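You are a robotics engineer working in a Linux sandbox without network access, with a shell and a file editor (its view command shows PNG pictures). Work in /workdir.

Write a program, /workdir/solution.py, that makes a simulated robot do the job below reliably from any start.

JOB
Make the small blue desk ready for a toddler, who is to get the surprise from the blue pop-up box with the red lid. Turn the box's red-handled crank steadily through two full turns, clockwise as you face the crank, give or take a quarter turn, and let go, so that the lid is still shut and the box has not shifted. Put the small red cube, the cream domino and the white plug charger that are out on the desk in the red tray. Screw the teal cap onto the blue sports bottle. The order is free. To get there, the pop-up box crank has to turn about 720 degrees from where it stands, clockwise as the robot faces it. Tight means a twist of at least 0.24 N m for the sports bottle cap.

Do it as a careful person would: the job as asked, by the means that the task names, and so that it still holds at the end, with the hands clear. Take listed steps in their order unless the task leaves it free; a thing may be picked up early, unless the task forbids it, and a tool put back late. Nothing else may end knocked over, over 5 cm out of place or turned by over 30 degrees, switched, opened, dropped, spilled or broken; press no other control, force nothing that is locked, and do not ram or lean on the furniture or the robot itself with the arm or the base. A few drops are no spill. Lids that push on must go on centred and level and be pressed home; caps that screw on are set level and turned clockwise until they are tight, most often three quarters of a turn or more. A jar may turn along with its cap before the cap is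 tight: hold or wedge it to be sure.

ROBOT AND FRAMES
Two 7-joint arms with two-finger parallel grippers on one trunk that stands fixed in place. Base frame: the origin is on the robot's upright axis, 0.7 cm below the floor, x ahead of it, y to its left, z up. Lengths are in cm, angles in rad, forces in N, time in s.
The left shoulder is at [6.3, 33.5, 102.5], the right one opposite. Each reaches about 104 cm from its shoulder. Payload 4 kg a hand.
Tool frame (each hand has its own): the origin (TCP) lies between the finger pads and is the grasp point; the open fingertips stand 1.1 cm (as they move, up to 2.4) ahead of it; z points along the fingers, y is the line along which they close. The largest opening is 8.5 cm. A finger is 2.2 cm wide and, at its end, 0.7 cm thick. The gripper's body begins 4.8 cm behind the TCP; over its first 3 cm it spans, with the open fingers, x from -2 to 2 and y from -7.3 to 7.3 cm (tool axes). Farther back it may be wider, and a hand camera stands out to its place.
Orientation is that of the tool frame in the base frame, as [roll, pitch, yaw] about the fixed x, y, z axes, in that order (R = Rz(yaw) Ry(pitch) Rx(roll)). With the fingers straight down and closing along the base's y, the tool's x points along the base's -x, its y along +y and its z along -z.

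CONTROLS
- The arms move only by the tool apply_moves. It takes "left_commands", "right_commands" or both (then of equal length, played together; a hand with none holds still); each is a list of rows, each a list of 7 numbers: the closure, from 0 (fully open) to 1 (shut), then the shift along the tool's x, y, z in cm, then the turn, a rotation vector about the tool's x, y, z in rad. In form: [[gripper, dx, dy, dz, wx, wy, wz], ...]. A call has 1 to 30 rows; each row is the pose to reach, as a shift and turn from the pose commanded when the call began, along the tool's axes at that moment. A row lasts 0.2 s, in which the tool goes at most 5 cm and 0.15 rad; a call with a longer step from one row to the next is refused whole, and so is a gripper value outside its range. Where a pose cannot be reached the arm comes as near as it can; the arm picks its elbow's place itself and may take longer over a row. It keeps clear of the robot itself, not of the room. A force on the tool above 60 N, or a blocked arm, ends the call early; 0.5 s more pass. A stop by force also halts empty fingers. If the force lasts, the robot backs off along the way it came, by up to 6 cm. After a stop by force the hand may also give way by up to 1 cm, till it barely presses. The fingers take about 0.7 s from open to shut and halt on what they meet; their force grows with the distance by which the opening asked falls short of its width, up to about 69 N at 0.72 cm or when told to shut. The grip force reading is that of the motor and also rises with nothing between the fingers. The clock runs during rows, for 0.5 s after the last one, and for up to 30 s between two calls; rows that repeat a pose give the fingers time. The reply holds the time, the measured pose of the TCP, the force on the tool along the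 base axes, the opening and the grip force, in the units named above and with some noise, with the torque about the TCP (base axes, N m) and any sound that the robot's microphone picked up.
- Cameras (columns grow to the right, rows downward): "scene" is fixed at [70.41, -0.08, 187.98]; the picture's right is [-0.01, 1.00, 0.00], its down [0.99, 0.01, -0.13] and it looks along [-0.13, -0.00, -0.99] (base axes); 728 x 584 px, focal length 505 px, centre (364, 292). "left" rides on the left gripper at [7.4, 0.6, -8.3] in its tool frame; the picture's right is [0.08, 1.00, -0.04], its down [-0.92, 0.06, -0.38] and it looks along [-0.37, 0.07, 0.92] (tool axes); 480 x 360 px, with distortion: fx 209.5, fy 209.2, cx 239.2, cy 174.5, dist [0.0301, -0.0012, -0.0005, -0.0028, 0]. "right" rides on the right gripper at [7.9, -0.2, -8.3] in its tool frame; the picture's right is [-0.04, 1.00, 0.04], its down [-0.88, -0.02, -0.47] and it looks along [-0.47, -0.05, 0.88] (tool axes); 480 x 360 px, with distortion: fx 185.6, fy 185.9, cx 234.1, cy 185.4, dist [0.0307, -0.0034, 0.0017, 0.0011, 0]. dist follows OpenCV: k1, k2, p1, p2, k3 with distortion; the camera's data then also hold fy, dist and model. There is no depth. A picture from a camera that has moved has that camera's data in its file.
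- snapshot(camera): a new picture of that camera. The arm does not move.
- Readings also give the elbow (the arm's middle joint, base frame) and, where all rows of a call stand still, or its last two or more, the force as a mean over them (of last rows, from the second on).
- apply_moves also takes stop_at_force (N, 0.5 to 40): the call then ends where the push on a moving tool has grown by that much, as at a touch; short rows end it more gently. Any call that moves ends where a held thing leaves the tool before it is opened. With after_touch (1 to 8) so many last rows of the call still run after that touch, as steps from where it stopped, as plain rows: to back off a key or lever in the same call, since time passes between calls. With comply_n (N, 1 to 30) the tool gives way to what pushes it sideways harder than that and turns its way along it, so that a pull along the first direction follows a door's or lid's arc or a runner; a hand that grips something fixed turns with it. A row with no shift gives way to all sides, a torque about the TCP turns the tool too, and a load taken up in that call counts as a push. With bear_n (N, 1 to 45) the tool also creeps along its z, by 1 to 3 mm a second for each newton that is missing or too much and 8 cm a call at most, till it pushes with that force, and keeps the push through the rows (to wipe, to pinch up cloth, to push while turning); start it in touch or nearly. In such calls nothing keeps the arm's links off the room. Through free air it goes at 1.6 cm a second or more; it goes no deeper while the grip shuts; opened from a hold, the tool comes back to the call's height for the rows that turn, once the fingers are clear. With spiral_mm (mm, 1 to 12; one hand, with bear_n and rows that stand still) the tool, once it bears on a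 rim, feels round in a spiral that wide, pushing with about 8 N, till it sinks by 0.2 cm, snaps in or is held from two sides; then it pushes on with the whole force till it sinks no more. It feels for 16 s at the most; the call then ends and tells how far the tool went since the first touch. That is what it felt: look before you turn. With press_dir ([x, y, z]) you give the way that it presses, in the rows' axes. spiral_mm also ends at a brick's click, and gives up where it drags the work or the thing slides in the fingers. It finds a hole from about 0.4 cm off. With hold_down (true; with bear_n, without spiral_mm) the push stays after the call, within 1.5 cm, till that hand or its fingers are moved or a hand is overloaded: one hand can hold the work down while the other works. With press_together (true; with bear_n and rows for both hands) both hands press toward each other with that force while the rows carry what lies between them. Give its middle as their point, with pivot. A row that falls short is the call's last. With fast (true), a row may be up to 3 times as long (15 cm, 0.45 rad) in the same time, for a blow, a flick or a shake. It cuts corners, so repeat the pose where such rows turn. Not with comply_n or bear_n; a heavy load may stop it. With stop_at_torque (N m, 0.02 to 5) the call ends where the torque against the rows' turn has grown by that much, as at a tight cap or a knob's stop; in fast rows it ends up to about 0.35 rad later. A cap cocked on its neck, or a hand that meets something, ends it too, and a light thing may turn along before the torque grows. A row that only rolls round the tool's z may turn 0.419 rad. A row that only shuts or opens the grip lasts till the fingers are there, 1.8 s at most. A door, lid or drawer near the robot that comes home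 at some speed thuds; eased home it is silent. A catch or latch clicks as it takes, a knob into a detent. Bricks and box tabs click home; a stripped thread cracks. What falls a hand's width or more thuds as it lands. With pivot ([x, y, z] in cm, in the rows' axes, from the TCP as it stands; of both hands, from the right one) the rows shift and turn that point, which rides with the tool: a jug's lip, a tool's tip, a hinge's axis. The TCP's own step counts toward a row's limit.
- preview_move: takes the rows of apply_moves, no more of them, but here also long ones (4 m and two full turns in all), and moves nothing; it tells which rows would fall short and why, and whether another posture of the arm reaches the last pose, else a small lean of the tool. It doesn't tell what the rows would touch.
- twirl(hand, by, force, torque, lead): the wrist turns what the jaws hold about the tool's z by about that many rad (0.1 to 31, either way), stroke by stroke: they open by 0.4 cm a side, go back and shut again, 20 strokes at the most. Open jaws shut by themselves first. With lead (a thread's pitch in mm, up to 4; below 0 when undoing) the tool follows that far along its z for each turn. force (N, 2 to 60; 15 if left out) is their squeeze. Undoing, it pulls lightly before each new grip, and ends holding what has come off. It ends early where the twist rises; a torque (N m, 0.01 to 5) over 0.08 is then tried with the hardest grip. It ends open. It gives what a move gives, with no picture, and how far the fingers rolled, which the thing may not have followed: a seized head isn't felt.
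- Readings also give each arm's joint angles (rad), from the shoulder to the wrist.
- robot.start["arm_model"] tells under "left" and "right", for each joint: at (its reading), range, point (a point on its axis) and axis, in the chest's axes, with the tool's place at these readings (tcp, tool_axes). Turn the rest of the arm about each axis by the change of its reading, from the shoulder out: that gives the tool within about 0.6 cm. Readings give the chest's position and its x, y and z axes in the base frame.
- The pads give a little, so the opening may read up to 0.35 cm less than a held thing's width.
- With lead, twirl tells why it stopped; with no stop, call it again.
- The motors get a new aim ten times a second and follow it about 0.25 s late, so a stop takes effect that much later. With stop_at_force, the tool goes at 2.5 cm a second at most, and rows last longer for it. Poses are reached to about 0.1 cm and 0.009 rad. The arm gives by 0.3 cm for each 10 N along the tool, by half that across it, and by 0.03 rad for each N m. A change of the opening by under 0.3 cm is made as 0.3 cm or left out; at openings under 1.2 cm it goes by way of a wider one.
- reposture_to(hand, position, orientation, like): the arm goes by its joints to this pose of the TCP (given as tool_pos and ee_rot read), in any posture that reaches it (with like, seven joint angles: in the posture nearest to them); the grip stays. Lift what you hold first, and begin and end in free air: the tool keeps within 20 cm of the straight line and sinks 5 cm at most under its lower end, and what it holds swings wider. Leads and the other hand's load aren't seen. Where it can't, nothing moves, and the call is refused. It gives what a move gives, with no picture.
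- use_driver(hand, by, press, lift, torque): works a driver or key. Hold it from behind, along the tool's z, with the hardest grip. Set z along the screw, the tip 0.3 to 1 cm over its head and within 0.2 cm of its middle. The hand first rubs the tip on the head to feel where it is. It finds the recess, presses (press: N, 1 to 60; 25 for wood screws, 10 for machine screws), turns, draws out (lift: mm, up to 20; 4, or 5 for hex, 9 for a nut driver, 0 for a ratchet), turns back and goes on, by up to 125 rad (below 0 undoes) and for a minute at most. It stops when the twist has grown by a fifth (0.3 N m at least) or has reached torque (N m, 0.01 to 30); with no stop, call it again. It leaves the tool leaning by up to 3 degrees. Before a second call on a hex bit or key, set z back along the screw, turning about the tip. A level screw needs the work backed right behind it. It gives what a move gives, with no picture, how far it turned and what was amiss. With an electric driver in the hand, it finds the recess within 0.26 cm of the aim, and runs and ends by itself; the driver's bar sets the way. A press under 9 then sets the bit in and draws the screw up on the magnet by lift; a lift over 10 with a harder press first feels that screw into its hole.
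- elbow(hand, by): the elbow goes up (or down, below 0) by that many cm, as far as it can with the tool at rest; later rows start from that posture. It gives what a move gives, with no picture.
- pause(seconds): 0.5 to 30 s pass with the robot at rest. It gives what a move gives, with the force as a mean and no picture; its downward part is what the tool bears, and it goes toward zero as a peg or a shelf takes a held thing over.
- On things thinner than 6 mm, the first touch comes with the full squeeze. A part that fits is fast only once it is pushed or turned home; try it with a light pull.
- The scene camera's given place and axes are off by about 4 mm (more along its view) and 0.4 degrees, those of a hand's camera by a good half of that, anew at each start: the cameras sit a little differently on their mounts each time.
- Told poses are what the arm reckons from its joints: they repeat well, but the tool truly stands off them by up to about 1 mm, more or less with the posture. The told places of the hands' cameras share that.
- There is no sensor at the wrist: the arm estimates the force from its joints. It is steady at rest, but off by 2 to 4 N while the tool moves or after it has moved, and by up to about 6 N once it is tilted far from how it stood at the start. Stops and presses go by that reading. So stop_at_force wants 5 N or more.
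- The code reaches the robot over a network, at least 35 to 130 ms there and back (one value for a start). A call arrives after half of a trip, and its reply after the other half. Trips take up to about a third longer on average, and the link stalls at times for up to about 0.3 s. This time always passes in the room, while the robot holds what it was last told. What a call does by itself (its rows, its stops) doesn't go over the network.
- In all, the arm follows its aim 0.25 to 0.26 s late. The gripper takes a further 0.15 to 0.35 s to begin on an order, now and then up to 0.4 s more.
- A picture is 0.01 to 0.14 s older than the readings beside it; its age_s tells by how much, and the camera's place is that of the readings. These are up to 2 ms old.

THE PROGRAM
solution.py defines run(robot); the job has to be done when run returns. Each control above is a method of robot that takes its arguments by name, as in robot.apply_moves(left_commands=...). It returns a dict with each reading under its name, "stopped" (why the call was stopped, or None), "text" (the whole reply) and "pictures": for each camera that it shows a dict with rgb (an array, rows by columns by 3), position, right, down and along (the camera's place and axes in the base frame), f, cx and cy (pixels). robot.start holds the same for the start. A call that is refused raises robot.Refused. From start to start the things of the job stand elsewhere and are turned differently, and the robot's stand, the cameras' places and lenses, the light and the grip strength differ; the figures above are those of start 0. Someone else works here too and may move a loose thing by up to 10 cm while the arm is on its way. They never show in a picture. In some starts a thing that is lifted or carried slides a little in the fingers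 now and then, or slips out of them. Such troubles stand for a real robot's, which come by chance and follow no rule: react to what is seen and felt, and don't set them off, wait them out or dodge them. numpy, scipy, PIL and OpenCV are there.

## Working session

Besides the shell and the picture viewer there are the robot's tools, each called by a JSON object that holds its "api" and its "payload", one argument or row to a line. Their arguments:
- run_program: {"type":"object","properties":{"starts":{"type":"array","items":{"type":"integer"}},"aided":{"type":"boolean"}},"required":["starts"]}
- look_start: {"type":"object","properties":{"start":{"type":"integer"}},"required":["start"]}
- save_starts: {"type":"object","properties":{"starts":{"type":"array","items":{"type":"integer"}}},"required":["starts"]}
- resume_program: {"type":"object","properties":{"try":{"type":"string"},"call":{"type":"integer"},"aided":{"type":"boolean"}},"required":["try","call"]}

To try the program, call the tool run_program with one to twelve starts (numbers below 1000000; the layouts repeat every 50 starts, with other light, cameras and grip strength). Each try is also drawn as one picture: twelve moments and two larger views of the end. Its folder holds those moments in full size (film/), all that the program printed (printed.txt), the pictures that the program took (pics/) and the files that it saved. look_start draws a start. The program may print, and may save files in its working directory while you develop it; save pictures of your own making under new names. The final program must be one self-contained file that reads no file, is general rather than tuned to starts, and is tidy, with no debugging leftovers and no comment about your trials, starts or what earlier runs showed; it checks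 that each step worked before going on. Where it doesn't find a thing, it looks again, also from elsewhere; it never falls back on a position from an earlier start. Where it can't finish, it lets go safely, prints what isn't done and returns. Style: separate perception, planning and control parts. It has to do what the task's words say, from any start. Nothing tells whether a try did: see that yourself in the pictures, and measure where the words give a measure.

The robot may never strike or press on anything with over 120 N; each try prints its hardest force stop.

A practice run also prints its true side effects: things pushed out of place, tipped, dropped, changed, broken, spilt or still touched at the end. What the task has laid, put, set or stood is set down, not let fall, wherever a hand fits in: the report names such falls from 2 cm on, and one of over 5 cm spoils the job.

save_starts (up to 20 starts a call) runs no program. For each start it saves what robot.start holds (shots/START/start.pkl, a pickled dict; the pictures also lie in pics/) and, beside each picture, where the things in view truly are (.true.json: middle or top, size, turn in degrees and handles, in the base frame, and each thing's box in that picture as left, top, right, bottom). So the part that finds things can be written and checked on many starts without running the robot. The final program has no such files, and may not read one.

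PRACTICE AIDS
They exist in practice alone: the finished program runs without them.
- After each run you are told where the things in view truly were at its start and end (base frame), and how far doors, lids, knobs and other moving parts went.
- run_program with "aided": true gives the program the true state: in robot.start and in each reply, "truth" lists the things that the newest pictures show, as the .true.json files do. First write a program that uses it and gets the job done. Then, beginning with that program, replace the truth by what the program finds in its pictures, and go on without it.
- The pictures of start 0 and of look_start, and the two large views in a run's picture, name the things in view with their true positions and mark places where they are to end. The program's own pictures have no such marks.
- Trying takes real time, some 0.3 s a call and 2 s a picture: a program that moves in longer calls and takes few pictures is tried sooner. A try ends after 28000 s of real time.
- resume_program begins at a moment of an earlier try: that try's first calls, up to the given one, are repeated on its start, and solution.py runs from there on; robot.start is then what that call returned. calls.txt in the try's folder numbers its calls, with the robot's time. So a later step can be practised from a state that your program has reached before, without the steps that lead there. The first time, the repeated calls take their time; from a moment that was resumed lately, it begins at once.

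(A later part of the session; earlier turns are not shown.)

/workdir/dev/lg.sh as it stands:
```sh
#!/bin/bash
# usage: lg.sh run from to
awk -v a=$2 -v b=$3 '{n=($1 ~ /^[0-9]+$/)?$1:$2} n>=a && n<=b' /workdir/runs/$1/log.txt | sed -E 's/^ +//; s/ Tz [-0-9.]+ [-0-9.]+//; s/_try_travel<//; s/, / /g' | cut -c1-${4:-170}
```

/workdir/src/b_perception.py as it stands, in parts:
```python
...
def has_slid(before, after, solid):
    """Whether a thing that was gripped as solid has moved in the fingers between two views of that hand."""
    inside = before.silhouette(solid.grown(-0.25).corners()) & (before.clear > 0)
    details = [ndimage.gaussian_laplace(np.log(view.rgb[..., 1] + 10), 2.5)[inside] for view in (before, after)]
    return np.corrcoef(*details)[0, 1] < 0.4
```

View /workdir/v/sl1.png

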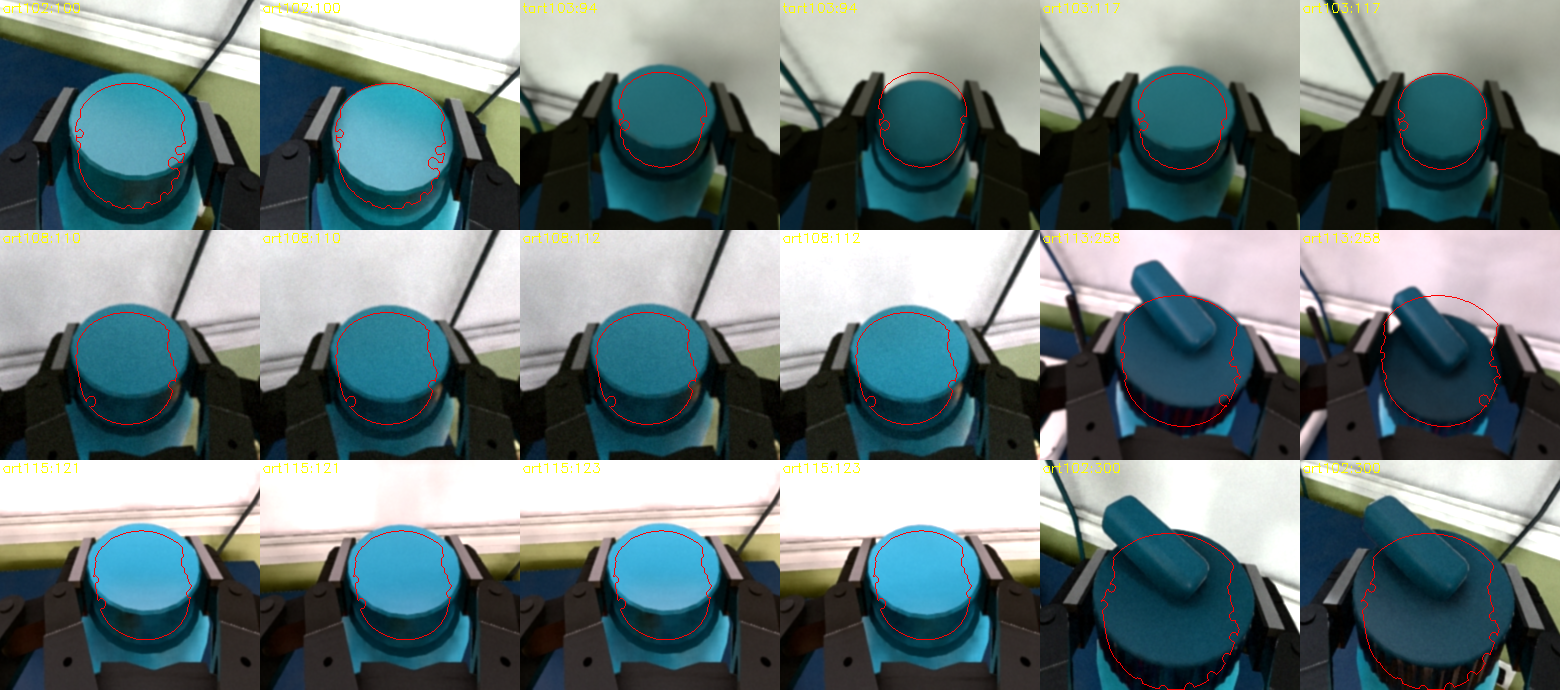

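```bash
cd /workdir && sed -i 's/return np.corrcoef(\*details)\[0, 1\] < 0.4/return np.corrcoef(*details)[0, 1] < 0.25/' src/b_perception.py && sed -n 1,400p src/c_planning.py
```

```text
# =============================================================================
# Planning: reach, clearance, grasps and paths
# =============================================================================

SIDES = {"left": 1.0, "right": -1.0}
UPPER_ARM, FOREARM, HAND_LENGTH = 42.1, 31.4, 31.0
NEAREST_WRIST, FARTHEST_WRIST = 26.5, 72.0
FULL_OPENING = 8.5
FINGER_HALF_WIDTH, FINGER_THICKNESS = 1.1, 0.75
LOOK_DISTANCE = 8.0
CARRY_HEIGHT = 3.2
THIN = 1.5
SIDE_GRIP_TILT = 80 * DEG
CAP_GRIP_TILTS = np.array([25, 35, 45, 52, 60]) * DEG
CAP_LIFT = 4.0
FIRST_TURN = 35 * DEG


def other_side(side):
    return "left" if side == "right" else "right"


def shoulder(side):
    return np.array([6.3, 33.5 * SIDES[side], 102.5])


def outward(side, point):
    return bearing(point - shoulder(side))


def wrist_of(pose):
    return pose.p - HAND_LENGTH * pose.axes[:, 2]


def tip_lead(opening):
    """How far the fingertips stand ahead of the TCP; they close along an arc."""
    return np.sqrt(5.715 ** 2 - (opening / 2 - 0.5) ** 2) * 0.93 - 2.9


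def lowest_tip(pose, opening):
    """The height of the lowest corner of the fingertips."""
    return pose.p[2] + pose.axes[2, 2] * tip_lead(opening) - FINGER_HALF_WIDTH * abs(pose.axes[2, 0])


@lru_cache(maxsize=None)
def _hand_balls(opening):
    tip, half = tip_lead(opening), opening / 2
    balls = []
    for side in (-1, 1):
        for back in np.linspace(0.3, 3.6, 6):
            r = 0.33 + 0.08 * back
            balls += [(x * (1.15 - r), side * (half + r), tip - back, r) for x in (-1, 0, 1)]
        links = [((half + 2.2, tip - 5.6), (5.6 + 0.1 * opening, tip - 10.6), 0.95),
                 ((half + 0.8, tip - 4.5), (1.3, -7.7), 0.8)]
        for start, end, r in links:
            balls += [(x * (2 - r), side * y, z, r)
                      for y, z in np.linspace(start, end, 5) for x in (-1, 1)]
        balls += [(7.7, side * 0.9, -9.6, 1.9)]
        balls += [(5.4, side * 2.2, z, 2.6) for z in (-13.5, -16.5)]
    balls += [(0, y, -6.8, 2.0) for y in (-1.8, 0, 1.8)]
    balls += [(0, 0, z, 4.0) for z in (-11, -13.5)]
    balls += [(x, y, -8.7, 1.2) for x, y in product((-3.4, 0, 3.4), repeat=2) if x or y]
    balls += [(x, y, z, 1.9) for x, y, z in product((-2.9, 2.9), (-2.9, 2.9), (-11, -14))]
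    balls += [(0, 0, z, 4.9) for z in np.linspace(-17, -HAND_LENGTH, 5)]
    balls = np.array(balls)
    return Balls(balls[:, :3], balls[:, 3])


def hand_balls(opening):
    """Fingers, gripper, camera and wrist in tool axes."""
    return _hand_balls(round(float(min(opening, FULL_OPENING)), 1))


def loaded_hand(opening, pose, solid):
    """The hand together with a solid that it has gripped at pose."""
    skin = pose.to_tool(solid.skin())
    return hand_balls(opening).joined(Balls(skin, np.zeros(len(skin))))


def elbow_up(side, wrist):
    """Azimuth, shoulder pitch and elbow bend that put the wrist there."""
    reach = wrist - shoulder(side)
    span = np.clip(np.linalg.norm(reach), UPPER_ARM - FOREARM + 1, UPPER_ARM + FOREARM - 0.01)
    lift = np.arccos((UPPER_ARM ** 2 + span ** 2 - FOREARM ** 2) / (2 * UPPER_ARM * span))
    bend = np.arccos((span ** 2 - UPPER_ARM ** 2 - FOREARM ** 2) / (2 * UPPER_ARM * FOREARM))
    return bearing(reach), np.arctan2(np.hypot(*reach[:2]), reach[2]) - lift, bend


def posture(side, pose):
    """Joint angles for a pose, with the elbow up and the wrist least twisted."""
    azimuth, pitch, bend = elbow_up(side, wrist_of(pose))
    forearm = yaw_matrix(azimuth) @ turn_about((0, 1, 0), pitch + bend)
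    m = forearm.T @ pose.axes @ yaw_matrix(np.pi)
    roll, spin = np.arctan2(m[1, 2], m[0, 2]), np.arctan2(m[2, 1], -m[2, 0])
    flex = np.arccos(np.clip(m[2, 2], -1, 1))
    if abs(roll) + abs(spin) > np.pi:
        roll, flex, spin = wrap(roll + np.pi), -flex, wrap(spin + np.pi)
    sign = SIDES[side]
    return np.array([-sign * azimuth, pitch, 0.0, bend, sign * roll, flex, sign * spin])


def strain(side, pose):
    """How awkward a pose is for an arm: about 0 if easy, infinite if out of reach."""
    wrist = wrist_of(pose)
    span = np.linalg.norm(wrist - shoulder(side))
    trunk = min(apart(wrist, shoulder(each)) for each in SIDES)
    if not NEAREST_WRIST <= span <= FARTHEST_WRIST or (trunk < 16 and wrist[2] < 120):
        return np.inf
    roll, flex, spin = np.abs(posture(side, pose)[4:])
    if flex > 1.95 or spin > 2.7:
        return np.inf
    return (max(0, span - 67) / 4 + max(0, 33 - span) / 5 + max(0, 24 - trunk) / 8
            + 3 * max(0, flex - 1.6) + max(0, spin - 1.6) + 0.1 * (roll + spin))


def elbow_of(side, pose):
    azimuth, pitch, _ = elbow_up(side, wrist_of(pose))
    return shoulder(side) + UPPER_ARM * (heading(azimuth) * np.sin(pitch) + UP * np.cos(pitch))


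def arm_balls(side, poses, hand):
    """Hand and forearm at these poses, in the base frame."""
    centres = []
    for pose in poses:
        centres += [pose.to_base(hand.centres), np.linspace(wrist_of(pose), elbow_of(side, pose), 7)]
    return Balls(np.vstack(centres), np.tile(np.r_[hand.radii, [5.5] * 7], len(poses)))


def clearances(side, poses, hand, obstacles):
    """The gap between the arm and the nearest obstacle at each pose."""
    arm = arm_balls(side, poses, hand)
    gaps = np.min([each.distance(arm.centres) for each in obstacles], axis=0) - arm.radii
    return gaps.reshape(len(poses), -1).min(axis=1)


def clearance(side, poses, hand, obstacles):
    return float(clearances(side, poses, hand, obstacles).min())


def by_cost(options):
    """Pairs of (cost, plan) in order, leaving out impossible ones."""
    return sorted((each for each in options if np.isfinite(each[0])), key=lambda each: each[0])


def cheapest_first(options):
    return [plan for _, plan in by_cost(options)]


def rest_pose(side, target):
    """A pose in front of the desk from which the hand's camera looks at target."""
    place = np.array([38.0, 30.0 * SIDES[side] + 0.5 * target[1], 117.0])
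    return Pose(place, hand_axes(0.7 * bearing(target - place), 52 * DEG))


def ready_pose(side, pose, desk, obstacles):
    """A pose of the same attitude in free air on the arm's own side, where it can change its posture."""
    options = []
    for x, y, z in product((35, 45, 55, 62), (15, 25, 35, 45), (42, 50)):
        ready = Pose(np.array([x, y * SIDES[side] + 0.3 * desk.foot[1], desk.top[2] + z]), pose.axes)
        change = np.abs(posture(side, ready) - posture(side, pose)).max()
        gap = clearance(side, [ready], hand_balls(FULL_OPENING), obstacles)
        options.append((strain(side, ready) + change + 0.2 * max(0, 15 - gap), ready))
    return min(options, key=lambda each: each[0])[1]


def lookout_poses(world):
    """Poses over the desk from which to see behind the tall things."""
    depth, width, height = world.desk.size
    for along, across in product((-0.25, 0.05), (-0.3, 0.0, 0.3)):
        place = world.desk.to_base((along * depth, across * width, height + 37))
        options = []
        for side, tilt in product(SIDES, (25 * DEG, 40 * DEG, 55 * DEG)):
            pose = Pose(place, hand_axes(outward(side, place), tilt))
            if clearance(side, [pose], hand_balls(FULL_OPENING), world.obstacles()) > 2:
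                options.append((strain(side, pose) + tilt + apart(place, shoulder(side)) / 50, (side, pose)))
        yield from cheapest_first(options)[:1]


def halfway_round(side, start, goal):
    """A pose between two others whose wrist keeps well away from the shoulder."""
    axes = start.axes @ Rotation.from_rotvec(start.turn_to(goal) / 2).as_matrix()
    wrist = (wrist_of(start) + wrist_of(goal)) / 2
    wrist = wrist + heading(outward(side, wrist)) * max(0, 32 - apart(wrist, shoulder(side)))
    pose = Pose(wrist + HAND_LENGTH * axes[:, 2], axes)
    is_backward = abs(wrap(pose.azimuth - outward(side, pose.p))) > 2.2
    return pose.swung(pose.p, np.pi) if is_backward else pose


def within_reach(side, pose):
    """The pose, drawn in on the level as far as the arm needs."""
    wrist = wrist_of(pose)
    most = np.sqrt(max(FARTHEST_WRIST ** 2 - (wrist[2] - shoulder(side)[2]) ** 2, 0))
    return pose.shifted(heading(outward(side, wrist)) * min(0, most - apart(wrist, shoulder(side))))


def candidate_ways(side, start, goal, desk, lift_cost):
    """Ways from start to goal, straight, by a detour or at a greater height; short and low ones first."""
    depth, width, height = desk.size
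    halfway = halfway_round(side, start, goal)
    vias = [None, halfway.p, (start.p + goal.p) / 2]
    vias += [desk.to_base((u * depth, v * width, 0))
             for u, v in product((-0.5, -0.3, -0.1, 0.1, 0.25), np.linspace(-0.45, 0.45, 7))]
    low, high = sorted((start.p[2], goal.p[2]))
    levels = [None] + [z for z in high + np.array([0, 2, 4, 7, 12, 18, 26, 34]) if z < height + 56]
    options = []
    for via, level in product(vias, levels):
        way = [start, goal]
        if level is not None:
            way[1:1] = [within_reach(side, Pose(at_height(pose.p, level), pose.axes)) for pose in (start, goal)]
        if via is not None:
            way.insert(len(way) // 2, Pose(at_height(via, level or (low + high) / 2), halfway.axes))
        length = sum(np.linalg.norm(b.p - a.p) for a, b in zip(way, way[1:]))
        lift = (level or high) - high
        over_edge = 0 if via is None else max(0, desk.flat_distance(via) + 4)
        options.append((length + lift_cost * (lift + over_edge) + 2 * (via is not None), way))
    return cheapest_first(options)


def routes(side, start, goal, hand, obstacles, desk, is_low):
    """Clear ways from start to goal as lists of poses; roomy ones come first, and low ones if asked."""
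    margin, lift_cost = (1.2, 4.0) if is_low else (2.5, 0.0)
    at_ends = clearances(side, [start, goal], hand, obstacles)

    def keeps(gap, poses):
        from_ends = cdist([pose.p[:2] for pose in poses], [start.p[:2], goal.p[:2]])
        wanted = np.minimum((at_ends - 0.3 + 0.15 * from_ends).min(axis=1), gap)
        return (clearances(side, poses, hand, obstacles) > wanted).all()

    narrow = []
    for way in candidate_ways(side, start, goal, desk, lift_cost):
        poses = interpolate(way, 2.0, 0.12)
        spans = np.linalg.norm([wrist_of(pose) - shoulder(side) for pose in poses], axis=1)
        if spans.min() < NEAREST_WRIST - 1 or spans.max() > FARTHEST_WRIST + 0.7 or not keeps(0.5, poses[::5]):
            continue
        if keeps(margin, poses):
            yield way[1:]
        elif keeps(0.5, poses):
            narrow.append(way[1:])
    yield from narrow


def escape(side, pose, hand, obstacles):
    """The end of the freest short way out of a tight place; None if the hand is free already."""
    if clearance(side, [pose], hand, obstacles) > 1.2:
        return None
    ends = [pose.shifted(-6 * pose.axes[:, 2]), pose.raised(6), backed_off(pose, 6)]
    return max(ends, key=lambda end: clearances(side, interpolate([pose, end], 1.0, 1.0), hand, obstacles).sum()
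               - min(strain(side, end), 20))


# --- Small things into the tray ----------------------------------------------

class Grasp(NamedTuple):
    """Fingers that come askew meet the thing at an opening that exceeds its width by excess."""
    side: str
    pose: Pose
    above: Pose
    opening: float
    width: float
    skew: float = 0.0
    excess: float = 0.0


def pinch_pose(body, azimuth, tilt, lean, width, opening):
    """The pose at which the pads close on the middle of a small block."""
    height = body.size[2]
    gap = 0.12 if height < THIN else 0.3 * height
    tip_height = (gap * np.cos(tilt) ** 2 + FINGER_HALF_WIDTH * abs(np.sin(tilt))
                  + opening / 2 * abs(np.sin(lean)))
    rise = height / 2 - tip_height
    ahead = np.tan(tilt) * rise if rise >= 0 or tilt == 0 else np.clip(-rise / np.tan(tilt), -0.8, 0.8)
    axes = hand_axes(azimuth, tilt, lean)
    tip = body.foot + UP * tip_height + heading(azimuth) * ahead
    return Pose(tip - axes[:, 2] * tip_lead(width), axes)


def item_grasps(world, item):
    """Clear grasps of a small thing with their costs.

    Where room is short the fingers may come askew; the thing then turns as they close.
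    """
    obstacles = world.obstacles(item.name)
    tall = [each for each in obstacles if each.size[2] > 5]
    tilts = np.array([0, 15, -15, 30, -30, 42, 54]) * DEG
    leans = np.array([0] if item.body.size[2] < THIN else [0, 14, -14]) * DEG
    skews = np.array([0, 16, -16, 30, -30]) * DEG
    options = []
    for skew, side, quarter, tilt, lean, spare in product(skews, SIDES, range(4), tilts, leans, (2.0, 1.1)):
        length, width = np.roll(item.body.size[:2], quarter)
        opening = width * np.cos(skew) + min(length, 3.5) * abs(np.sin(skew)) + spare
        if (item.pins and quarter % 2) or opening > FULL_OPENING or abs(np.tan(skew)) > 0.6 * length / width - 0.02:
            continue
        body = item.turned(skew).body
        pose = pinch_pose(body, body.yaw + quarter * np.pi / 2, tilt, lean, width, opening)
        above = pose.shifted(-LOOK_DISTANCE * pose.axes[:, 2])
        effort = strain(side, pose)
        if np.isfinite(effort):
            effort = max(effort, strain(side, above), strain(side, pose.raised(4)))
        if not np.isfinite(effort):
            continue
        way = interpolate([above, pose, pose.raised(4)], 2.0, 1.0)
        gap = clearance(side, [above] + way, hand_balls(opening), obstacles)
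        closing = hand_balls(width).joined(hand_balls((width + opening) / 2))
        if gap < 0.15 or clearance(side, [pose], closing, obstacles) < 0:
            continue
        sight = np.linspace(above.to_base(np.array([7.7, 0, -8.3])), body.top, 15)
        hidden = min(each.distance(sight).min() for each in tall) < 1.5
        cost = (effort + 1.2 * abs(tilt) + 0.5 * (tilt < 0) + 10 * abs(lean) + 7 * abs(skew) + 2 * hidden
                + 2.5 * max(0, 1.3 - gap) + (2 - spare) + 0.3 * max(0, width - length))
        options.append((cost, Grasp(side, pose, above, opening, width, skew, opening - spare - width)))
    return by_cost(options)


def freeing_shifts(world, item):
    """Clear straight ways on which a thing slides away from the tall things, each with the room at its end."""
    obstacles, whole = world.obstacles(item.name), item.whole
    tall = [each for each in obstacles if each.size[2] > 5]
    for angle, far in product(np.arange(0, 360, 22.5) * DEG, (5.0, 10.0)):
        shift = far * heading(world.box.yaw + angle)
        track = np.vstack([whole.skin() + shift * share for share in np.linspace(0.1, 1, 10)])
        room, later = (min(each.distance(whole.middle + by) for each in tall) for by in (0, shift))
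        if (later > room + 1 and world.desk.flat_distance(track).max() < -2
                and min(each.distance(track).min() for each in obstacles) > 0.3):
            yield shift, later


def plan_pushes(world, item):
    """A hand and the poses at both ends of a push with shut fingers that frees a hemmed-in thing, best first."""
    obstacles, whole, shut = world.obstacles(item.name), item.whole, hand_balls(0)
    attitudes = [hand_axes(world.box.yaw + swing * DEG, tilt * DEG) @ yaw_matrix(spin * DEG)
                 for swing, tilt, spin in product(range(-100, 101, 20), (10, 30, 45, 56, 66), (0, -90, 90))]
    options = []
    for (shift, room), side, axes in product(freeing_shifts(world, item), SIDES, attitudes):
        along = shift / np.linalg.norm(shift)
        behind = np.abs(whole.to_own(whole.foot + along)) @ whole.size / 2 + 1.8
        tip = whole.foot - along * behind + UP * (0.25 + np.abs(axes[2, :2]) @ (FINGER_HALF_WIDTH, FINGER_THICKNESS))
        start = Pose(tip - axes[:, 2] * tip_lead(0), axes)
        if np.isfinite(strain(side, start)) and clearance(side, [start], shut, obstacles + [world.desk]) > 0.15:
            end = start.shifted(shift + 0.9 * along)
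            way = [start.raised(5), start, end, end.raised(5)]
            gap = clearance(side, way[:1] + interpolate(way, 2.5, 1.0), shut, obstacles)
            if gap > 0.15:
                effort = max(strain(side, pose) for pose in way)
                cost = effort + 2 * axes[2, 2] + 2 * max(0, 1.3 - gap) - 0.6 * min(room, 9)
                options.append((cost, (side, start, end)))
    return cheapest_first(options)


def moved_with(pose, solid, target):
    """Where the hand is once the solid that it took at pose stands as target."""
    return pose.swung(solid.foot, target.yaw - solid.yaw).shifted(target.foot - solid.foot)


def tray_spots(world, item, is_last):
    """Free places on the tray's floor with their costs; the middle is kept for the last thing."""
    inner, whole = world.tray.inner, item.whole
    others = [each.whole for each in world.items.values() if each.name != item.name]
    options = []
    for along, across, turn in product(np.linspace(-0.36, 0.36, 17), (0, -0.15, 0.15), range(24)):
        foot = inner.to_base((along * inner.size[0], across * inner.size[1], 0))
        spot = Solid(foot, whole.size, inner.yaw + turn * 15 * DEG)
        skin = spot.skin()
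        gap = min([-inner.flat_distance(skin).max() - 0.25]
                  + [each.flat_distance(skin).min() for each in others])
        if gap < 0.25:
            continue
        free_middle = (np.sign(along) * inner.to_own(skin)[:, 0]).min() if along else -whole.size[0] / 2
        overhang = max(0, world.desk.flat_distance(foot) + 2)
        cost = 2 * max(0, 1.0 - gap) + abs(across) + overhang
        options.append((cost - (0.2 * gap if is_last else 0.5 * free_middle), spot))
    return by_cost(options)


def desk_spots(world, item):
    """Free places on the desk, nearer to the tray, where a thing can be gripped anew."""
    depth, width, height = world.desk.size
    obstacles = world.obstacles(item.name)
    options = []
    for u, v in product(np.linspace(-0.35, 0.2, 6), np.linspace(-0.4, 0.4, 13)):
        foot = world.desk.to_base((u * depth, v * width, height))
        gap = min(each.distance(foot + UP) for each in obstacles)
        if gap > 6 and apart(foot, item.body.foot) > 6:
            cost = max(apart(foot, shoulder(side)) for side in SIDES) / 5 - min(gap, 10) / 2
            options += [(cost, Solid(foot, item.whole.size, turn * np.pi / 4)) for turn in range(8)]
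    return by_cost(options)


def release_opening(width):
    return width + 0.8


def set_down_poses(world, item, grasp, spots, count):
    """Up to count clear poses that set the gripped item on one of the spots, with their costs."""
    obstacles = world.obstacles(item.name)
    hand = hand_balls(release_opening(grasp.width))
    options = []
    for cost, spot in spots:
        if len(options) >= count and cost > options[count - 1][0]:
            break
        pose = moved_with(grasp.pose, item.whole, spot)
```

```bash
cd /workdir && sed -n 400,740p src/c_planning.py
```

```text
        pose = moved_with(grasp.pose, item.whole, spot)
        effort = max(strain(grasp.side, pose), strain(grasp.side, pose.raised(5)))
        if np.isfinite(effort):
            gap = clearance(grasp.side, [pose.raised(z) for z in (0, 2.5, 5)], hand, obstacles)
            if gap > 0.15:
                options.append((cost + effort + 2.5 * max(0, 0.9 - gap), (pose, spot)))
                options.sort(key=lambda each: each[0])
    return options[:count]


def carry_height(world, item, grasp, goal):
    """How high over the desk the gripped item has to go on its way to goal; infinite if there is no way."""
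    hand = loaded_hand(grasp.width, grasp.pose, item.whole)
    ways = routes(grasp.side, grasp.pose.raised(CARRY_HEIGHT), goal.raised(CARRY_HEIGHT), hand,
                  world.obstacles(item.name) + [world.desk], world.desk, is_low=True)
    return next((max(pose.p[2] for pose in way) - grasp.pose.p[2] for way in ways), np.inf)


def useful_grasps(world, item, grasps, spots):
    """Those grasps of the item after which it can be carried to one of the spots, best first."""
    options = []
    for cost, grasp in grasps[:60]:
        if len(options) < 8:
            options += [(cost + more, (grasp, pose))
                        for more, (pose, _) in set_down_poses(world, item.turned(grasp.skew), grasp, spots, 1)]
    carried = ((cost + 0.1 * carry_height(world, item.turned(grasp.skew), grasp, pose), grasp)
               for cost, (grasp, pose) in by_cost(options))
    return cheapest_first(islice((each for each in carried if np.isfinite(each[0])), 3))


# --- The cap and the bottle --------------------------------------------------

def side_grip(centre, azimuth, tilt=SIDE_GRIP_TILT):
    return Pose(centre, hand_axes(azimuth, tilt))


def backed_off(pose, by):
    """The pose drawn back on the level, against the way that the fingers point."""
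    return pose.shifted(-by * heading(pose.azimuth))


def cap_grasps(world, side):
    """Grasps of the cap's wall that keep the fingers off its spout, with their costs."""
    cap, hand = world.cap, hand_balls(FULL_OPENING)
    obstacles = world.obstacles("cap", "bottle")
    options = []
    for swing, tilt in product(np.arange(-100, 101, 10) * DEG, CAP_GRIP_TILTS):
        azimuth = outward(side, cap.foot) + swing
        height = 0.35 + tip_lead(cap.width) * np.cos(tilt) + FINGER_HALF_WIDTH * np.sin(tilt)
        pose = backed_off(side_grip(cap.foot + UP * height, azimuth, tilt), 0.3)
        above = backed_off(pose, 3.5).raised(6.5)
        effort = max(strain(side, pose), strain(side, above))
        if not np.isfinite(effort):
            continue
        way = [above] + interpolate([above, pose], 1.5, 1.0)
        gap = clearance(side, way, hand, obstacles)
        spout_gap = min(clearance(side, way, hand, [cap.spout]),
                        clearance(side, [pose], hand_balls(cap.width), [cap.spout]))
        if gap > 0.5 and spout_gap > 0:
            cost = effort + max(0, 2 - gap) + 3 * max(0, 0.9 - spout_gap) + 2 * abs(tilt - 52 * DEG)
            options.append((cost, Grasp(side, pose, above, FULL_OPENING, cap.width)))
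    return by_cost(options)


def neck_views(over):
    """Two poses from which the hand sees the neck past the cap that it holds over it."""
    across, back = 4 * over.axes[:, 1], 6 + 9 * over.tilt
    return [backed_off(over, back).shifted(side * across).raised(0.5) for side in (-1, 1)]


def setting_way(over, bottle):
    """The poses through which the cap goes down onto the neck and makes its first turn."""
    return [over, over.raised(-3), over.raised(-3).swung(bottle.mouth, -FIRST_TURN)]


def capping_poses(side, grip, cap, bottle, obstacles):
    """Poses, with their costs, that hold the cap as gripped 1 cm over the mouth with room for a first turn."""
    options = []
    for swing in np.arange(-30, 71, 10) * DEG:
        turn = outward(side, bottle.mouth) + swing - grip.azimuth
        over = grip.swung(cap.foot, turn).shifted(bottle.mouth + UP - cap.foot)
        way = neck_views(over) + setting_way(over, bottle)
        effort = max(strain(side, pose) for pose in way)
        if np.isfinite(effort):
            gap = clearance(side, way, hand_balls(FULL_OPENING), obstacles)
            if gap > 0.8:
                options.append((effort + max(0, 2.5 - gap) + 0.2 * abs(swing - FIRST_TURN), over))
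    return by_cost(options)


def helix(pose, radius, depth):
    """Poses that circle about pose while they sink by depth, a fifth of a cm a lap."""
    return [pose.shifted(radius * heading(2 * np.pi * sunk / 0.2) - UP * sunk)
            for sunk in np.arange(0, depth, 0.2 / 8)] + [pose.raised(-depth)]


def stroke_azimuths(side, centre, obstacles):
    """The longest clockwise run of azimuths at which a side grip of centre is possible."""
    best, run = [], []
    for swing in np.arange(70, -51, -10) * DEG:
        azimuth = outward(side, centre) + swing
        way_in = [backed_off(side_grip(centre, azimuth), by) for by in (0, 8)]
        if (max(strain(side, pose) for pose in way_in) < 1.5
                and clearance(side, way_in, hand_balls(FULL_OPENING), obstacles) > 1.2):
            run = run + [azimuth]
            best = max(best, run, key=len)
        else:
            run = []
    return best


def bottle_holds(world, side, bottle):
    """Poses at which side holds the bottle, each with the other hand's strokes and a cost."""
    obstacles = world.obstacles("cap", "bottle")
    hand, seated = hand_balls(FULL_OPENING), world.cap.seated_on(bottle)
    options = []
    for swing, tilt, share in product(np.array([0, -12, 12, -24]) * DEG,
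                                      (76 * DEG, 86 * DEG), (0.5, 0.6, 0.72)):
        centre = bottle.foot + UP * share * bottle.height
        pose = side_grip(centre, outward(side, centre) + swing * SIDES[side], tilt)
        way = [backed_off(pose, by) for by in (0, 3, 6, 9)]
        effort = max(strain(side, way[0]), strain(side, way[-1]))
        if effort > 1.3:
            continue
        gap = clearance(side, way, hand, obstacles + [world.desk])
        if gap < 1.5:
            continue
        strokes = stroke_azimuths(other_side(side), seated.wall.middle,
                                  obstacles + [arm_balls(side, [pose], hand)])
        if len(strokes) >= 3:
            cost = effort + 0.5 * max(0, 3 - gap) + 0.4 * max(0, 5 - len(strokes))
            spare = max(0, len(strokes) - 5) // 2
            options.append((cost, (pose, strokes[spare:spare + 5])))
    return by_cost(options)


def bottle_tracks(world, goal=None):
    """Clear tracks over the desk from the bottle's place to goal, or to all free places, with their lengths."""
    radius = Bottle.BOOT_WIDTH * world.bottle.height / 2
    obstacles = world.obstacles("bottle", "cap") if world.is_capped else world.obstacles("bottle")

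    def gaps(points):
        return np.min([each.distance(points + UP * 0.5) for each in obstacles], axis=0) - radius

    grid = level_grid(world.desk.grown(-radius - 1.5), world.level, 3.5).reshape(-1, 3)
    ends = [world.bottle.foot] if goal is None else [world.bottle.foot, at_height(goal, world.level)]
    places = np.vstack(ends + [grid[gaps(grid) > 2]])
    lengths = cdist(places, places)
    first, second = np.nonzero(np.triu(lengths < 25))
    along = gaps(np.linspace(places[first], places[second], 14))
    is_clear = along.min(axis=0) > np.minimum(1.5, np.minimum(along[0], along[-1]) - 0.1)
    legs = np.zeros_like(lengths)
    legs[first, second] = is_clear * (lengths[first, second] + 2)
    totals, before = dijkstra(legs, directed=False, indices=0, return_predecessors=True)
    options = []
    for index in range(len(places)) if goal is None else [1]:
        track = [index]
        while before[track[0]] >= 0:
            track.insert(0, before[track[0]])
        options.append((totals[index], places[track]))
    return by_cost(options)


def bottle_carries(world, track):
    """Hands with the side grips that take the bottle by its top along a track, best first."""
    obstacles, hand = world.obstacles("bottle", "cap"), hand_balls(FULL_OPENING)
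    top = world.cap.wall.middle if world.is_capped else world.bottle.mouth - UP
    options = []
    for side, swing in product(SIDES, np.arange(-30, 31, 10) * DEG):
        poses = [side_grip(at_height(place, top[2]), outward(side, top) + swing) for place in track]
        way = [backed_off(poses[0], 9), *poses, backed_off(poses[-1], 9)]
        effort = max(strain(side, pose) for pose in way)
        if np.isfinite(effort) and clearance(side, interpolate(way, 3.0, 1.0), hand, obstacles) > 1.5:
            options.append((effort + 0.3 * abs(swing), (side, poses)))
    return cheapest_first(options)


class CappingPlan(NamedTuple):
    """Side takes the cap with grasp, brings it over the mouth and turns it; the other hand holds the bottle.

    The bottle is held first, unless the hand that holds it would be in the way of fetching the cap.
    """
    side: str
    place: np.ndarray
    hold: Pose
    strokes: list
    grasp: Optional[Grasp] = None
    over: Optional[Pose] = None
    is_cap_first: bool = False


def has_cap_route(world, plan):
    """Whether the gripped cap can be brought to the bottle past the arm that holds it."""
    hand = loaded_hand(plan.grasp.width, plan.grasp.pose, world.cap.solids()[0])
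    obstacles = world.obstacles("cap") + [world.desk]
    if not plan.is_cap_first:
        obstacles.append(arm_balls(other_side(plan.side), [plan.hold], hand_balls(FULL_OPENING)))
    start, goal = plan.grasp.pose.raised(CAP_LIFT), neck_views(plan.over)[0]
    return any(routes(plan.side, start, goal, hand, obstacles, world.desk, is_low=True))


def capping_plans(world, side, grasps):
    """Ways, with their costs, in which side caps the bottle where it stands; grasps is None for a cap that is set."""
    place, holds = world.bottle.foot, bottle_holds(world, other_side(side), world.bottle)[:4]
    if grasps is None or not holds:
        return [(cost, CappingPlan(side, place, *hold)) for cost, hold in holds]
    hand, obstacles, options = hand_balls(FULL_OPENING), world.obstacles("cap", "bottle"), []

    def is_clear(grasp, others):
        return clearance(side, [grasp.pose, grasp.above], hand, others) > 1.5

    grasps = [each for each in grasps if world.is_capped or is_clear(each[1], world.bottle.solids())]
    for (cost, (hold, strokes)), tilt in product(holds, CAP_GRIP_TILTS):
        way_in = [backed_off(hold, by) for by in (0, 3, 6, 9)]
        holder = arm_balls(other_side(side), way_in[::3], hand)
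        passes_cap = world.is_capped or clearance(other_side(side), way_in, hand, world.cap.solids()) > 1.5
        alike = [each for each in grasps if np.isclose(each[1].pose.tilt, tilt)]
        beside = list(islice((each for each in alike if passes_cap and is_clear(each[1], [holder])), 1))
        for more, grasp in beside if beside or world.is_capped else alike[:1]:
            for last, over in capping_poses(side, grasp.pose, world.cap, world.bottle, obstacles + [holder])[:1]:
                plan = CappingPlan(side, place, hold, strokes, grasp, over, is_cap_first=not beside)
                options.append((cost + more + last + 4 * plan.is_cap_first, plan))
    return list(islice((each for each in by_cost(options)[:6] if has_cap_route(world, each[1])), 2))


def plan_capping(world, is_engaged):
    """Plans for capping the bottle, best first; a bottle on which the cap lies loose stays where it is."""
    grasps = {side: None if is_engaged else cap_grasps(world, side) for side in SIDES}
    least = {side: 0 if is_engaged else min((cost for cost, _ in grasps[side]), default=np.inf) for side in SIDES}
    tracks = bottle_tracks(world)[:1 if world.is_capped and not is_engaged else None]
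    options, best = [], np.inf
    for (length, track), side in product(tracks, SIDES):
        cost = 2 + length / 12 if length else 0
        if cost + least[side] + 1.2 < best and len(options) < 12:
            moved = replace(world)
            moved.stand_bottle(world.bottle.standing_at(track[-1]))
            plans = [(cost + more, plan) for more, plan in capping_plans(moved, side, grasps[side])]
            if plans and (not length or bottle_carries(world, track)):
                options += plans
                best = min(total for total, _ in options)
    return cheapest_first(options)


# --- The crank ---------------------------------------------------------------

class Cranking(NamedTuple):
    """Shut fingertips that push the handle round from behind.

    The handle doesn't spin on its arm, so a grip on it would drag the box along.
    The fingers keep their attitude: slant is their angle to the shaft, and roll
    turns the plane of that slant about the shaft, away from upright.
    """
    side: str
    slant: float
    roll: float
    RUN_UP, PACE = 30 * DEG, 9 * DEG

    def pose(self, box, angle):
        """Where the hand is when its fingertips have pushed the crank to angle."""
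        shaft = heading(box.yaw)
        rolled = turn_about(shaft, self.roll)
        up = rolled @ UP
        right = np.cross(shaft, up)
        sin, cos = np.sin(self.slant), np.cos(self.slant)
        length = box.HANDLE_LENGTH * box.edge
        overlap = 0.75 * length
        # Seen along the shaft, the part of the fingers beside the handle is a rectangle.
        low = -tip_lead(0) * sin - FINGER_HALF_WIDTH * cos
        high = -tip_lead(0) * sin + FINGER_HALF_WIDTH * cos + overlap * sin / cos
        half = FINGER_THICKNESS
        corners = np.array([(half, low), (-half, low), (-half, high), (half, high), (half, low)])
        # In each quarter turn the handle rolls round one corner and slides along the next side.
        own = (angle - self.roll) % (2 * np.pi)
        quarter = min(int(own / (np.pi / 2)), 3)
        share = own / (np.pi / 2) - quarter
        normal = (quarter + min(1, 2 * share)) * np.pi / 2
        touch = corners[quarter] + max(0, 2 * share - 1) * (corners[quarter + 1] - corners[quarter])
        across = (box.THROW * box.edge * np.array([np.sin(own), np.cos(own)]) - touch
                  - box.HANDLE_RADIUS * box.edge * np.array([np.cos(normal), -np.sin(normal)]))
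        depth = overlap - length / 2 - tip_lead(0) * cos - FINGER_HALF_WIDTH * sin
        return Pose(box.hub + shaft * depth + right * across[0] + up * across[1],
                    rolled @ hand_axes(box.yaw, np.pi / 2 - self.slant))

    def run(self, start, goal):
        """The angles for the rows of one call; short of the goal it ends where the fingers don't hide the handle."""
        angles = start + self.PACE * np.arange(1, 31)
        if angles[-1] >= goal:
            return np.append(angles[angles < goal], goal)
        return angles[:np.flatnonzero(np.sin(angles - self.roll) < 0)[-1] + 1]

    def lap(self, box):
        return [self.pose(box, box.crank - self.RUN_UP + angle) for angle in np.linspace(0, 2 * np.pi, 9)]

    def entry(self, box):
        """The pose in front of the crank from which the fingers go in behind the handle."""
        return self.pose(box, box.crank - self.RUN_UP).shifted(-4.5 * heading(box.yaw))

    def lookout(self, box):
        """The pose in front of the crank from which the hand sees the handle wherever it stands."""
        return self.entry(replace(box, crank=self.roll + 110 * DEG)).shifted(-3.5 * heading(box.yaw))


def lid_press(box, azimuth, tilt, back):
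    """The pose at which shut fingertips just touch the lid."""
    axes = hand_axes(azimuth, tilt)
    tip = box.lid_top + heading(box.yaw) * back + UP * FINGER_HALF_WIDTH * np.sin(tilt)
    return Pose(tip - axes[:, 2] * tip_lead(0), axes)


def plan_cranking(world):
    """Ways to crank with one hand, each with the other's (azimuth, tilt, back) on the lid."""
    box, shut = world.box, hand_balls(0)
    obstacles = world.obstacles("box")
    options = []
    for side, slant, roll in product(SIDES, (30 * DEG, 38 * DEG), np.arange(-50, 51, 25) * DEG):
        cranking = Cranking(side, slant, roll)
        way = [cranking.lookout(box), cranking.entry(box)] + cranking.lap(box)
        effort = max(strain(side, pose) for pose in way)
        if not np.isfinite(effort):
            continue
        gap = clearance(side, way, shut, obstacles + [box.body, box.latch])
        if gap < 0.8 or clearance(side, way, shut, [world.desk]) < 0.4:
            continue
        swept, holder, presses = arm_balls(side, way, shut), other_side(side), []
        for swing, tilt, back in product(np.arange(-60, 61, 30) * DEG, np.arange(0, 46, 15) * DEG, (0, 2.5)):
            press = (outward(holder, box.lid_top) + swing, tilt, back)
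            poses = [lid_press(box, *press).raised(z) for z in (0, 5)]
            more = max(strain(holder, pose) for pose in poses)
            if np.isfinite(more):
                room = clearance(holder, poses, shut, obstacles + [swept])
                if room > 1.5:
                    presses.append((more + tilt + 0.1 * back + 0.4 * max(0, 6 - room), press))
        for more, press in sorted(presses)[:2]:
            cost = effort + more + 2 * slant + 0.5 * abs(roll) + max(0, 1.5 - gap)
            options.append((cost, (cranking, press)))
    return cheapest_first(options)
```

```bash
cd /workdir && dev/lg.sh 027_start114 56 112 190
```

```text
56 R reposture<rest<stand_back t 107.3 [38.02 -42.54 117.01] F [0.3 1.4 -4.3] w 4.03 0.0 J -1.1 -0.3 0.0 2.1 -0.9 1.3 1.7 E 143 
57 R open_to<rest<stand_back t 108.7 [38.03 -42.54 117.0] F [0.3 1.6 -4.2] w 8.52 0.1  
58 snap scene view<look_round<stand_back
59 snap left view<look_round<stand_back
60 snap right view<look_round<stand_back
# 60 look_round 4.3s ['charger' 'domino' 'cube'] tray True bottle True cap True capped False missing 0
!! 60 attempt there is no way for the hands to do it
61 snap scene view<look_round<stand_back
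62 snap left view<look_round<stand_back
63 snap right view<look_round<stand_back
# 63 look_round 4.4s ['charger' 'domino' 'cube'] tray True bottle True cap True capped False missing 0
64 R open_to<_approach<_transfer t 125.2 [38.03 -42.54 117.0] F [0.2 1.6 -4.4] w 3.96 0.1  
65 R reposture<travel<_approach<_transfer t 129.6 [44.99 -51.81 109.64] F [-1.6 1.7 0.9] w 3.96 0.1 J -0.2 0.3 0.0 1.3 0.3 1.6 0.5 E 142 
67 R move<travel<_approach t 134.9 [63.44 -13.81 79.04] F [0.4 1.6 -0.7] w 3.96 0.0 J 0.4 1.2 -0.0 0.7 0.2 1.6 -0.2 E 117 
68 snap right view<_approach<_transfer
70 R move<rest<_approach t 144.4 [45.19 -51.93 109.48] F [-0.1 1.7 1.0] w 3.96 0.1 J -0.2 0.4 0.0 1.3 0.3 1.6 0.5 E 141 
71 R reposture<rest<_approach<_push_free t 149.6 [38.01 -42.6 117.03] F [-1.7 1.3 -2.2] w 3.96 0.0 J -1.1 -0.3 0.0 2.1 -0.9 1.3 1.7 E 143 
72 R open_to<rest<_approach<_push_free t 151.2 [38.01 -42.59 117.03] F [-1.9 1.2 -2.1] w 8.52 0.1  
73 L open_to<_approach<_push_free t 152.8 [38.02 17.42 116.97] F [4.7 -1.0 1.0] w 0.0 72.4  
74 L reposture<travel<_approach<_push_free t 156.2 [54.98 8.22 109.67] F [0.0 1.4 1.5] w 0.0 72.2 J 0.1 0.6 0.0 1.1 -0.8 1.6 0.3 E 136 
76 L move<travel<_approach t 160.2 [62.21 -18.09 75.15] F [1.3 -0.9 -0.9] w 0.0 72.2 J 0.4 1.4 -0.1 0.7 -0.8 1.1 0.2 E 111 
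77 snap left view<_approach<_push_free
78 L feel<_push_free t 163.4 [62.19 -18.63 71.57] F [1.3 1.5 -0.2] w 0.0 71.8  STOP in row 13 (left hand): F by as muc
!! 78 attempt the fingers met something beside the cube
79 L move<rest<stand_back t 165.7 [63.28 -14.54 75.77] F [0.6 -0.2 -1.0] w 0.0 71.9  
81 L move<rest<stand_back t 168.8 [55.06 8.27 109.78] F [1.6 -0.2 -1.3] w 0.0 72.4 J 0.0 0.6 -0.0 1.1 -0.7 1.6 0.3 E 137 
82 L reposture<rest<stand_back t 172.2 [38.0 17.45 116.99] F [3.8 -0.4 0.4] w 0.0 72.3 J 0.1 -0.5 0.0 2.2 -0.6 0.7 0.9 E 140 
83 L open_to<rest<stand_back t 173.8 [38.01 17.45 116.98] F [3.8 -0.4 0.4] w 8.52 0.1  
84 snap scene view<look_round<stand_back
85 snap left view<look_round<stand_back
86 snap right view<look_round<stand_back
# 86 look_round 4.3s ['charger' 'domino' 'cube'] tray True bottle True cap True capped False missing 0
87 L open_to<_approach<_push_free t 183.7 [38.01 17.45 116.98] F [3.8 -0.3 0.4] w 0.0 71.1  
88 L reposture<travel<_approach<_push_free t 187.2 [55.04 8.19 109.63] F [-0.8 -0.3 0.7] w 0.0 71.0 J 0.1 0.6 0.0 1.1 -0.8 1.6 0.3 E 136 
90 L move<travel<_approach t 190.6 [62.13 -18.4 75.1] F [0.8 0.0 -1.3] w 0.0 71.3 J 0.4 1.4 -0.0 0.7 -0.8 1.1 0.2 E 111 
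91 snap left view<_approach<_push_free
92 L feel<_push_free t 193.9 [62.24 -18.58 71.4] F [1.3 -0.2 0.1] w 0.0 71.2  STOP in row 13 (left hand): F by as muc
!! 92 attempt the fingers met something beside the cube
93 L move<rest<stand_back t 195.3 [63.4 -14.34 75.71] F [-0.6 0.0 0.2] w 0.0 71.2  
95 L move<rest<stand_back t 198.3 [55.01 8.32 109.58] F [0.8 0.3 -0.8] w 0.0 71.0 J 0.0 0.6 -0.0 1.1 -0.7 1.6 0.3 E 137 
96 L reposture<rest<stand_back t 201.8 [37.98 17.48 117.03] F [3.0 0.4 0.0] w 0.0 71.5 J 0.1 -0.5 0.0 2.2 -0.6 0.7 0.9 E 140 
97 L open_to<rest<stand_back t 203.5 [38.01 17.41 117.04] F [3.0 0.4 0.4] w 8.52 0.1  
98 snap scene view<look_round<stand_back
99 snap left view<look_round<stand_back
100 snap right view<look_round<stand_back
# 100 look_round 4.6s ['charger' 'domino' 'cube'] tray True bottle True cap True capped False missing 0
101 R reposture<travel<reach_round_bottle<reach_ro t 218.5 [62.0 -51.74 117.64] F [1.8 -1.9 -3.2] w 8.52 0.1 J -0.4 0.1 -0.0 2.2 0.3 -0.6 -0.2 E 144 
103 R move<travel<reach_round_bottle t 221.0 [69.01 -48.67 89.71] F [-0.6 0.6 -1.6] w 8.52 0.1 J -0.3 1.0 -0.0 2.2 0.0 -1.4 0.0 E 126 
104 snap right view<reach_round_bottle<reach_round_bottle<c
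105 R move<reach_round_bottle<reach_round_bottle<c t 222.7 [71.73 -49.32 89.48] F [-1.1 1.7 -3.4] w 8.52 0.0  
106 snap right view<reach_round_bottle<reach_round_bottle<c
107 R move<reach_round_bottle<reach_round_bottle<c t 225.3 [78.01 -50.83 89.45] F [-0.1 0.2 -2.5] w 8.52 0.0  
# 107 reach_round az -13 tilt 80 2 
108 R grip<carry_to t 227.3 [77.98 -50.83 89.5] F [-0.1 1.0 -3.2] w 5.4 88.4  
109 snap right view<_carry<carry_to
110 R move<settle<_carry<carry_to t 228.9 [77.99 -50.85 91.26] F [1.4 0.0 -5.5] w 5.4 88.5  
111 R move<_carry<carry_to t 230.3 [78.24 -47.3 91.19] F [0.9 0.2 -4.8] w 5.4 88.1  
112 snap right view<_carry<carry_to
# 112 corr 0.96 -
```

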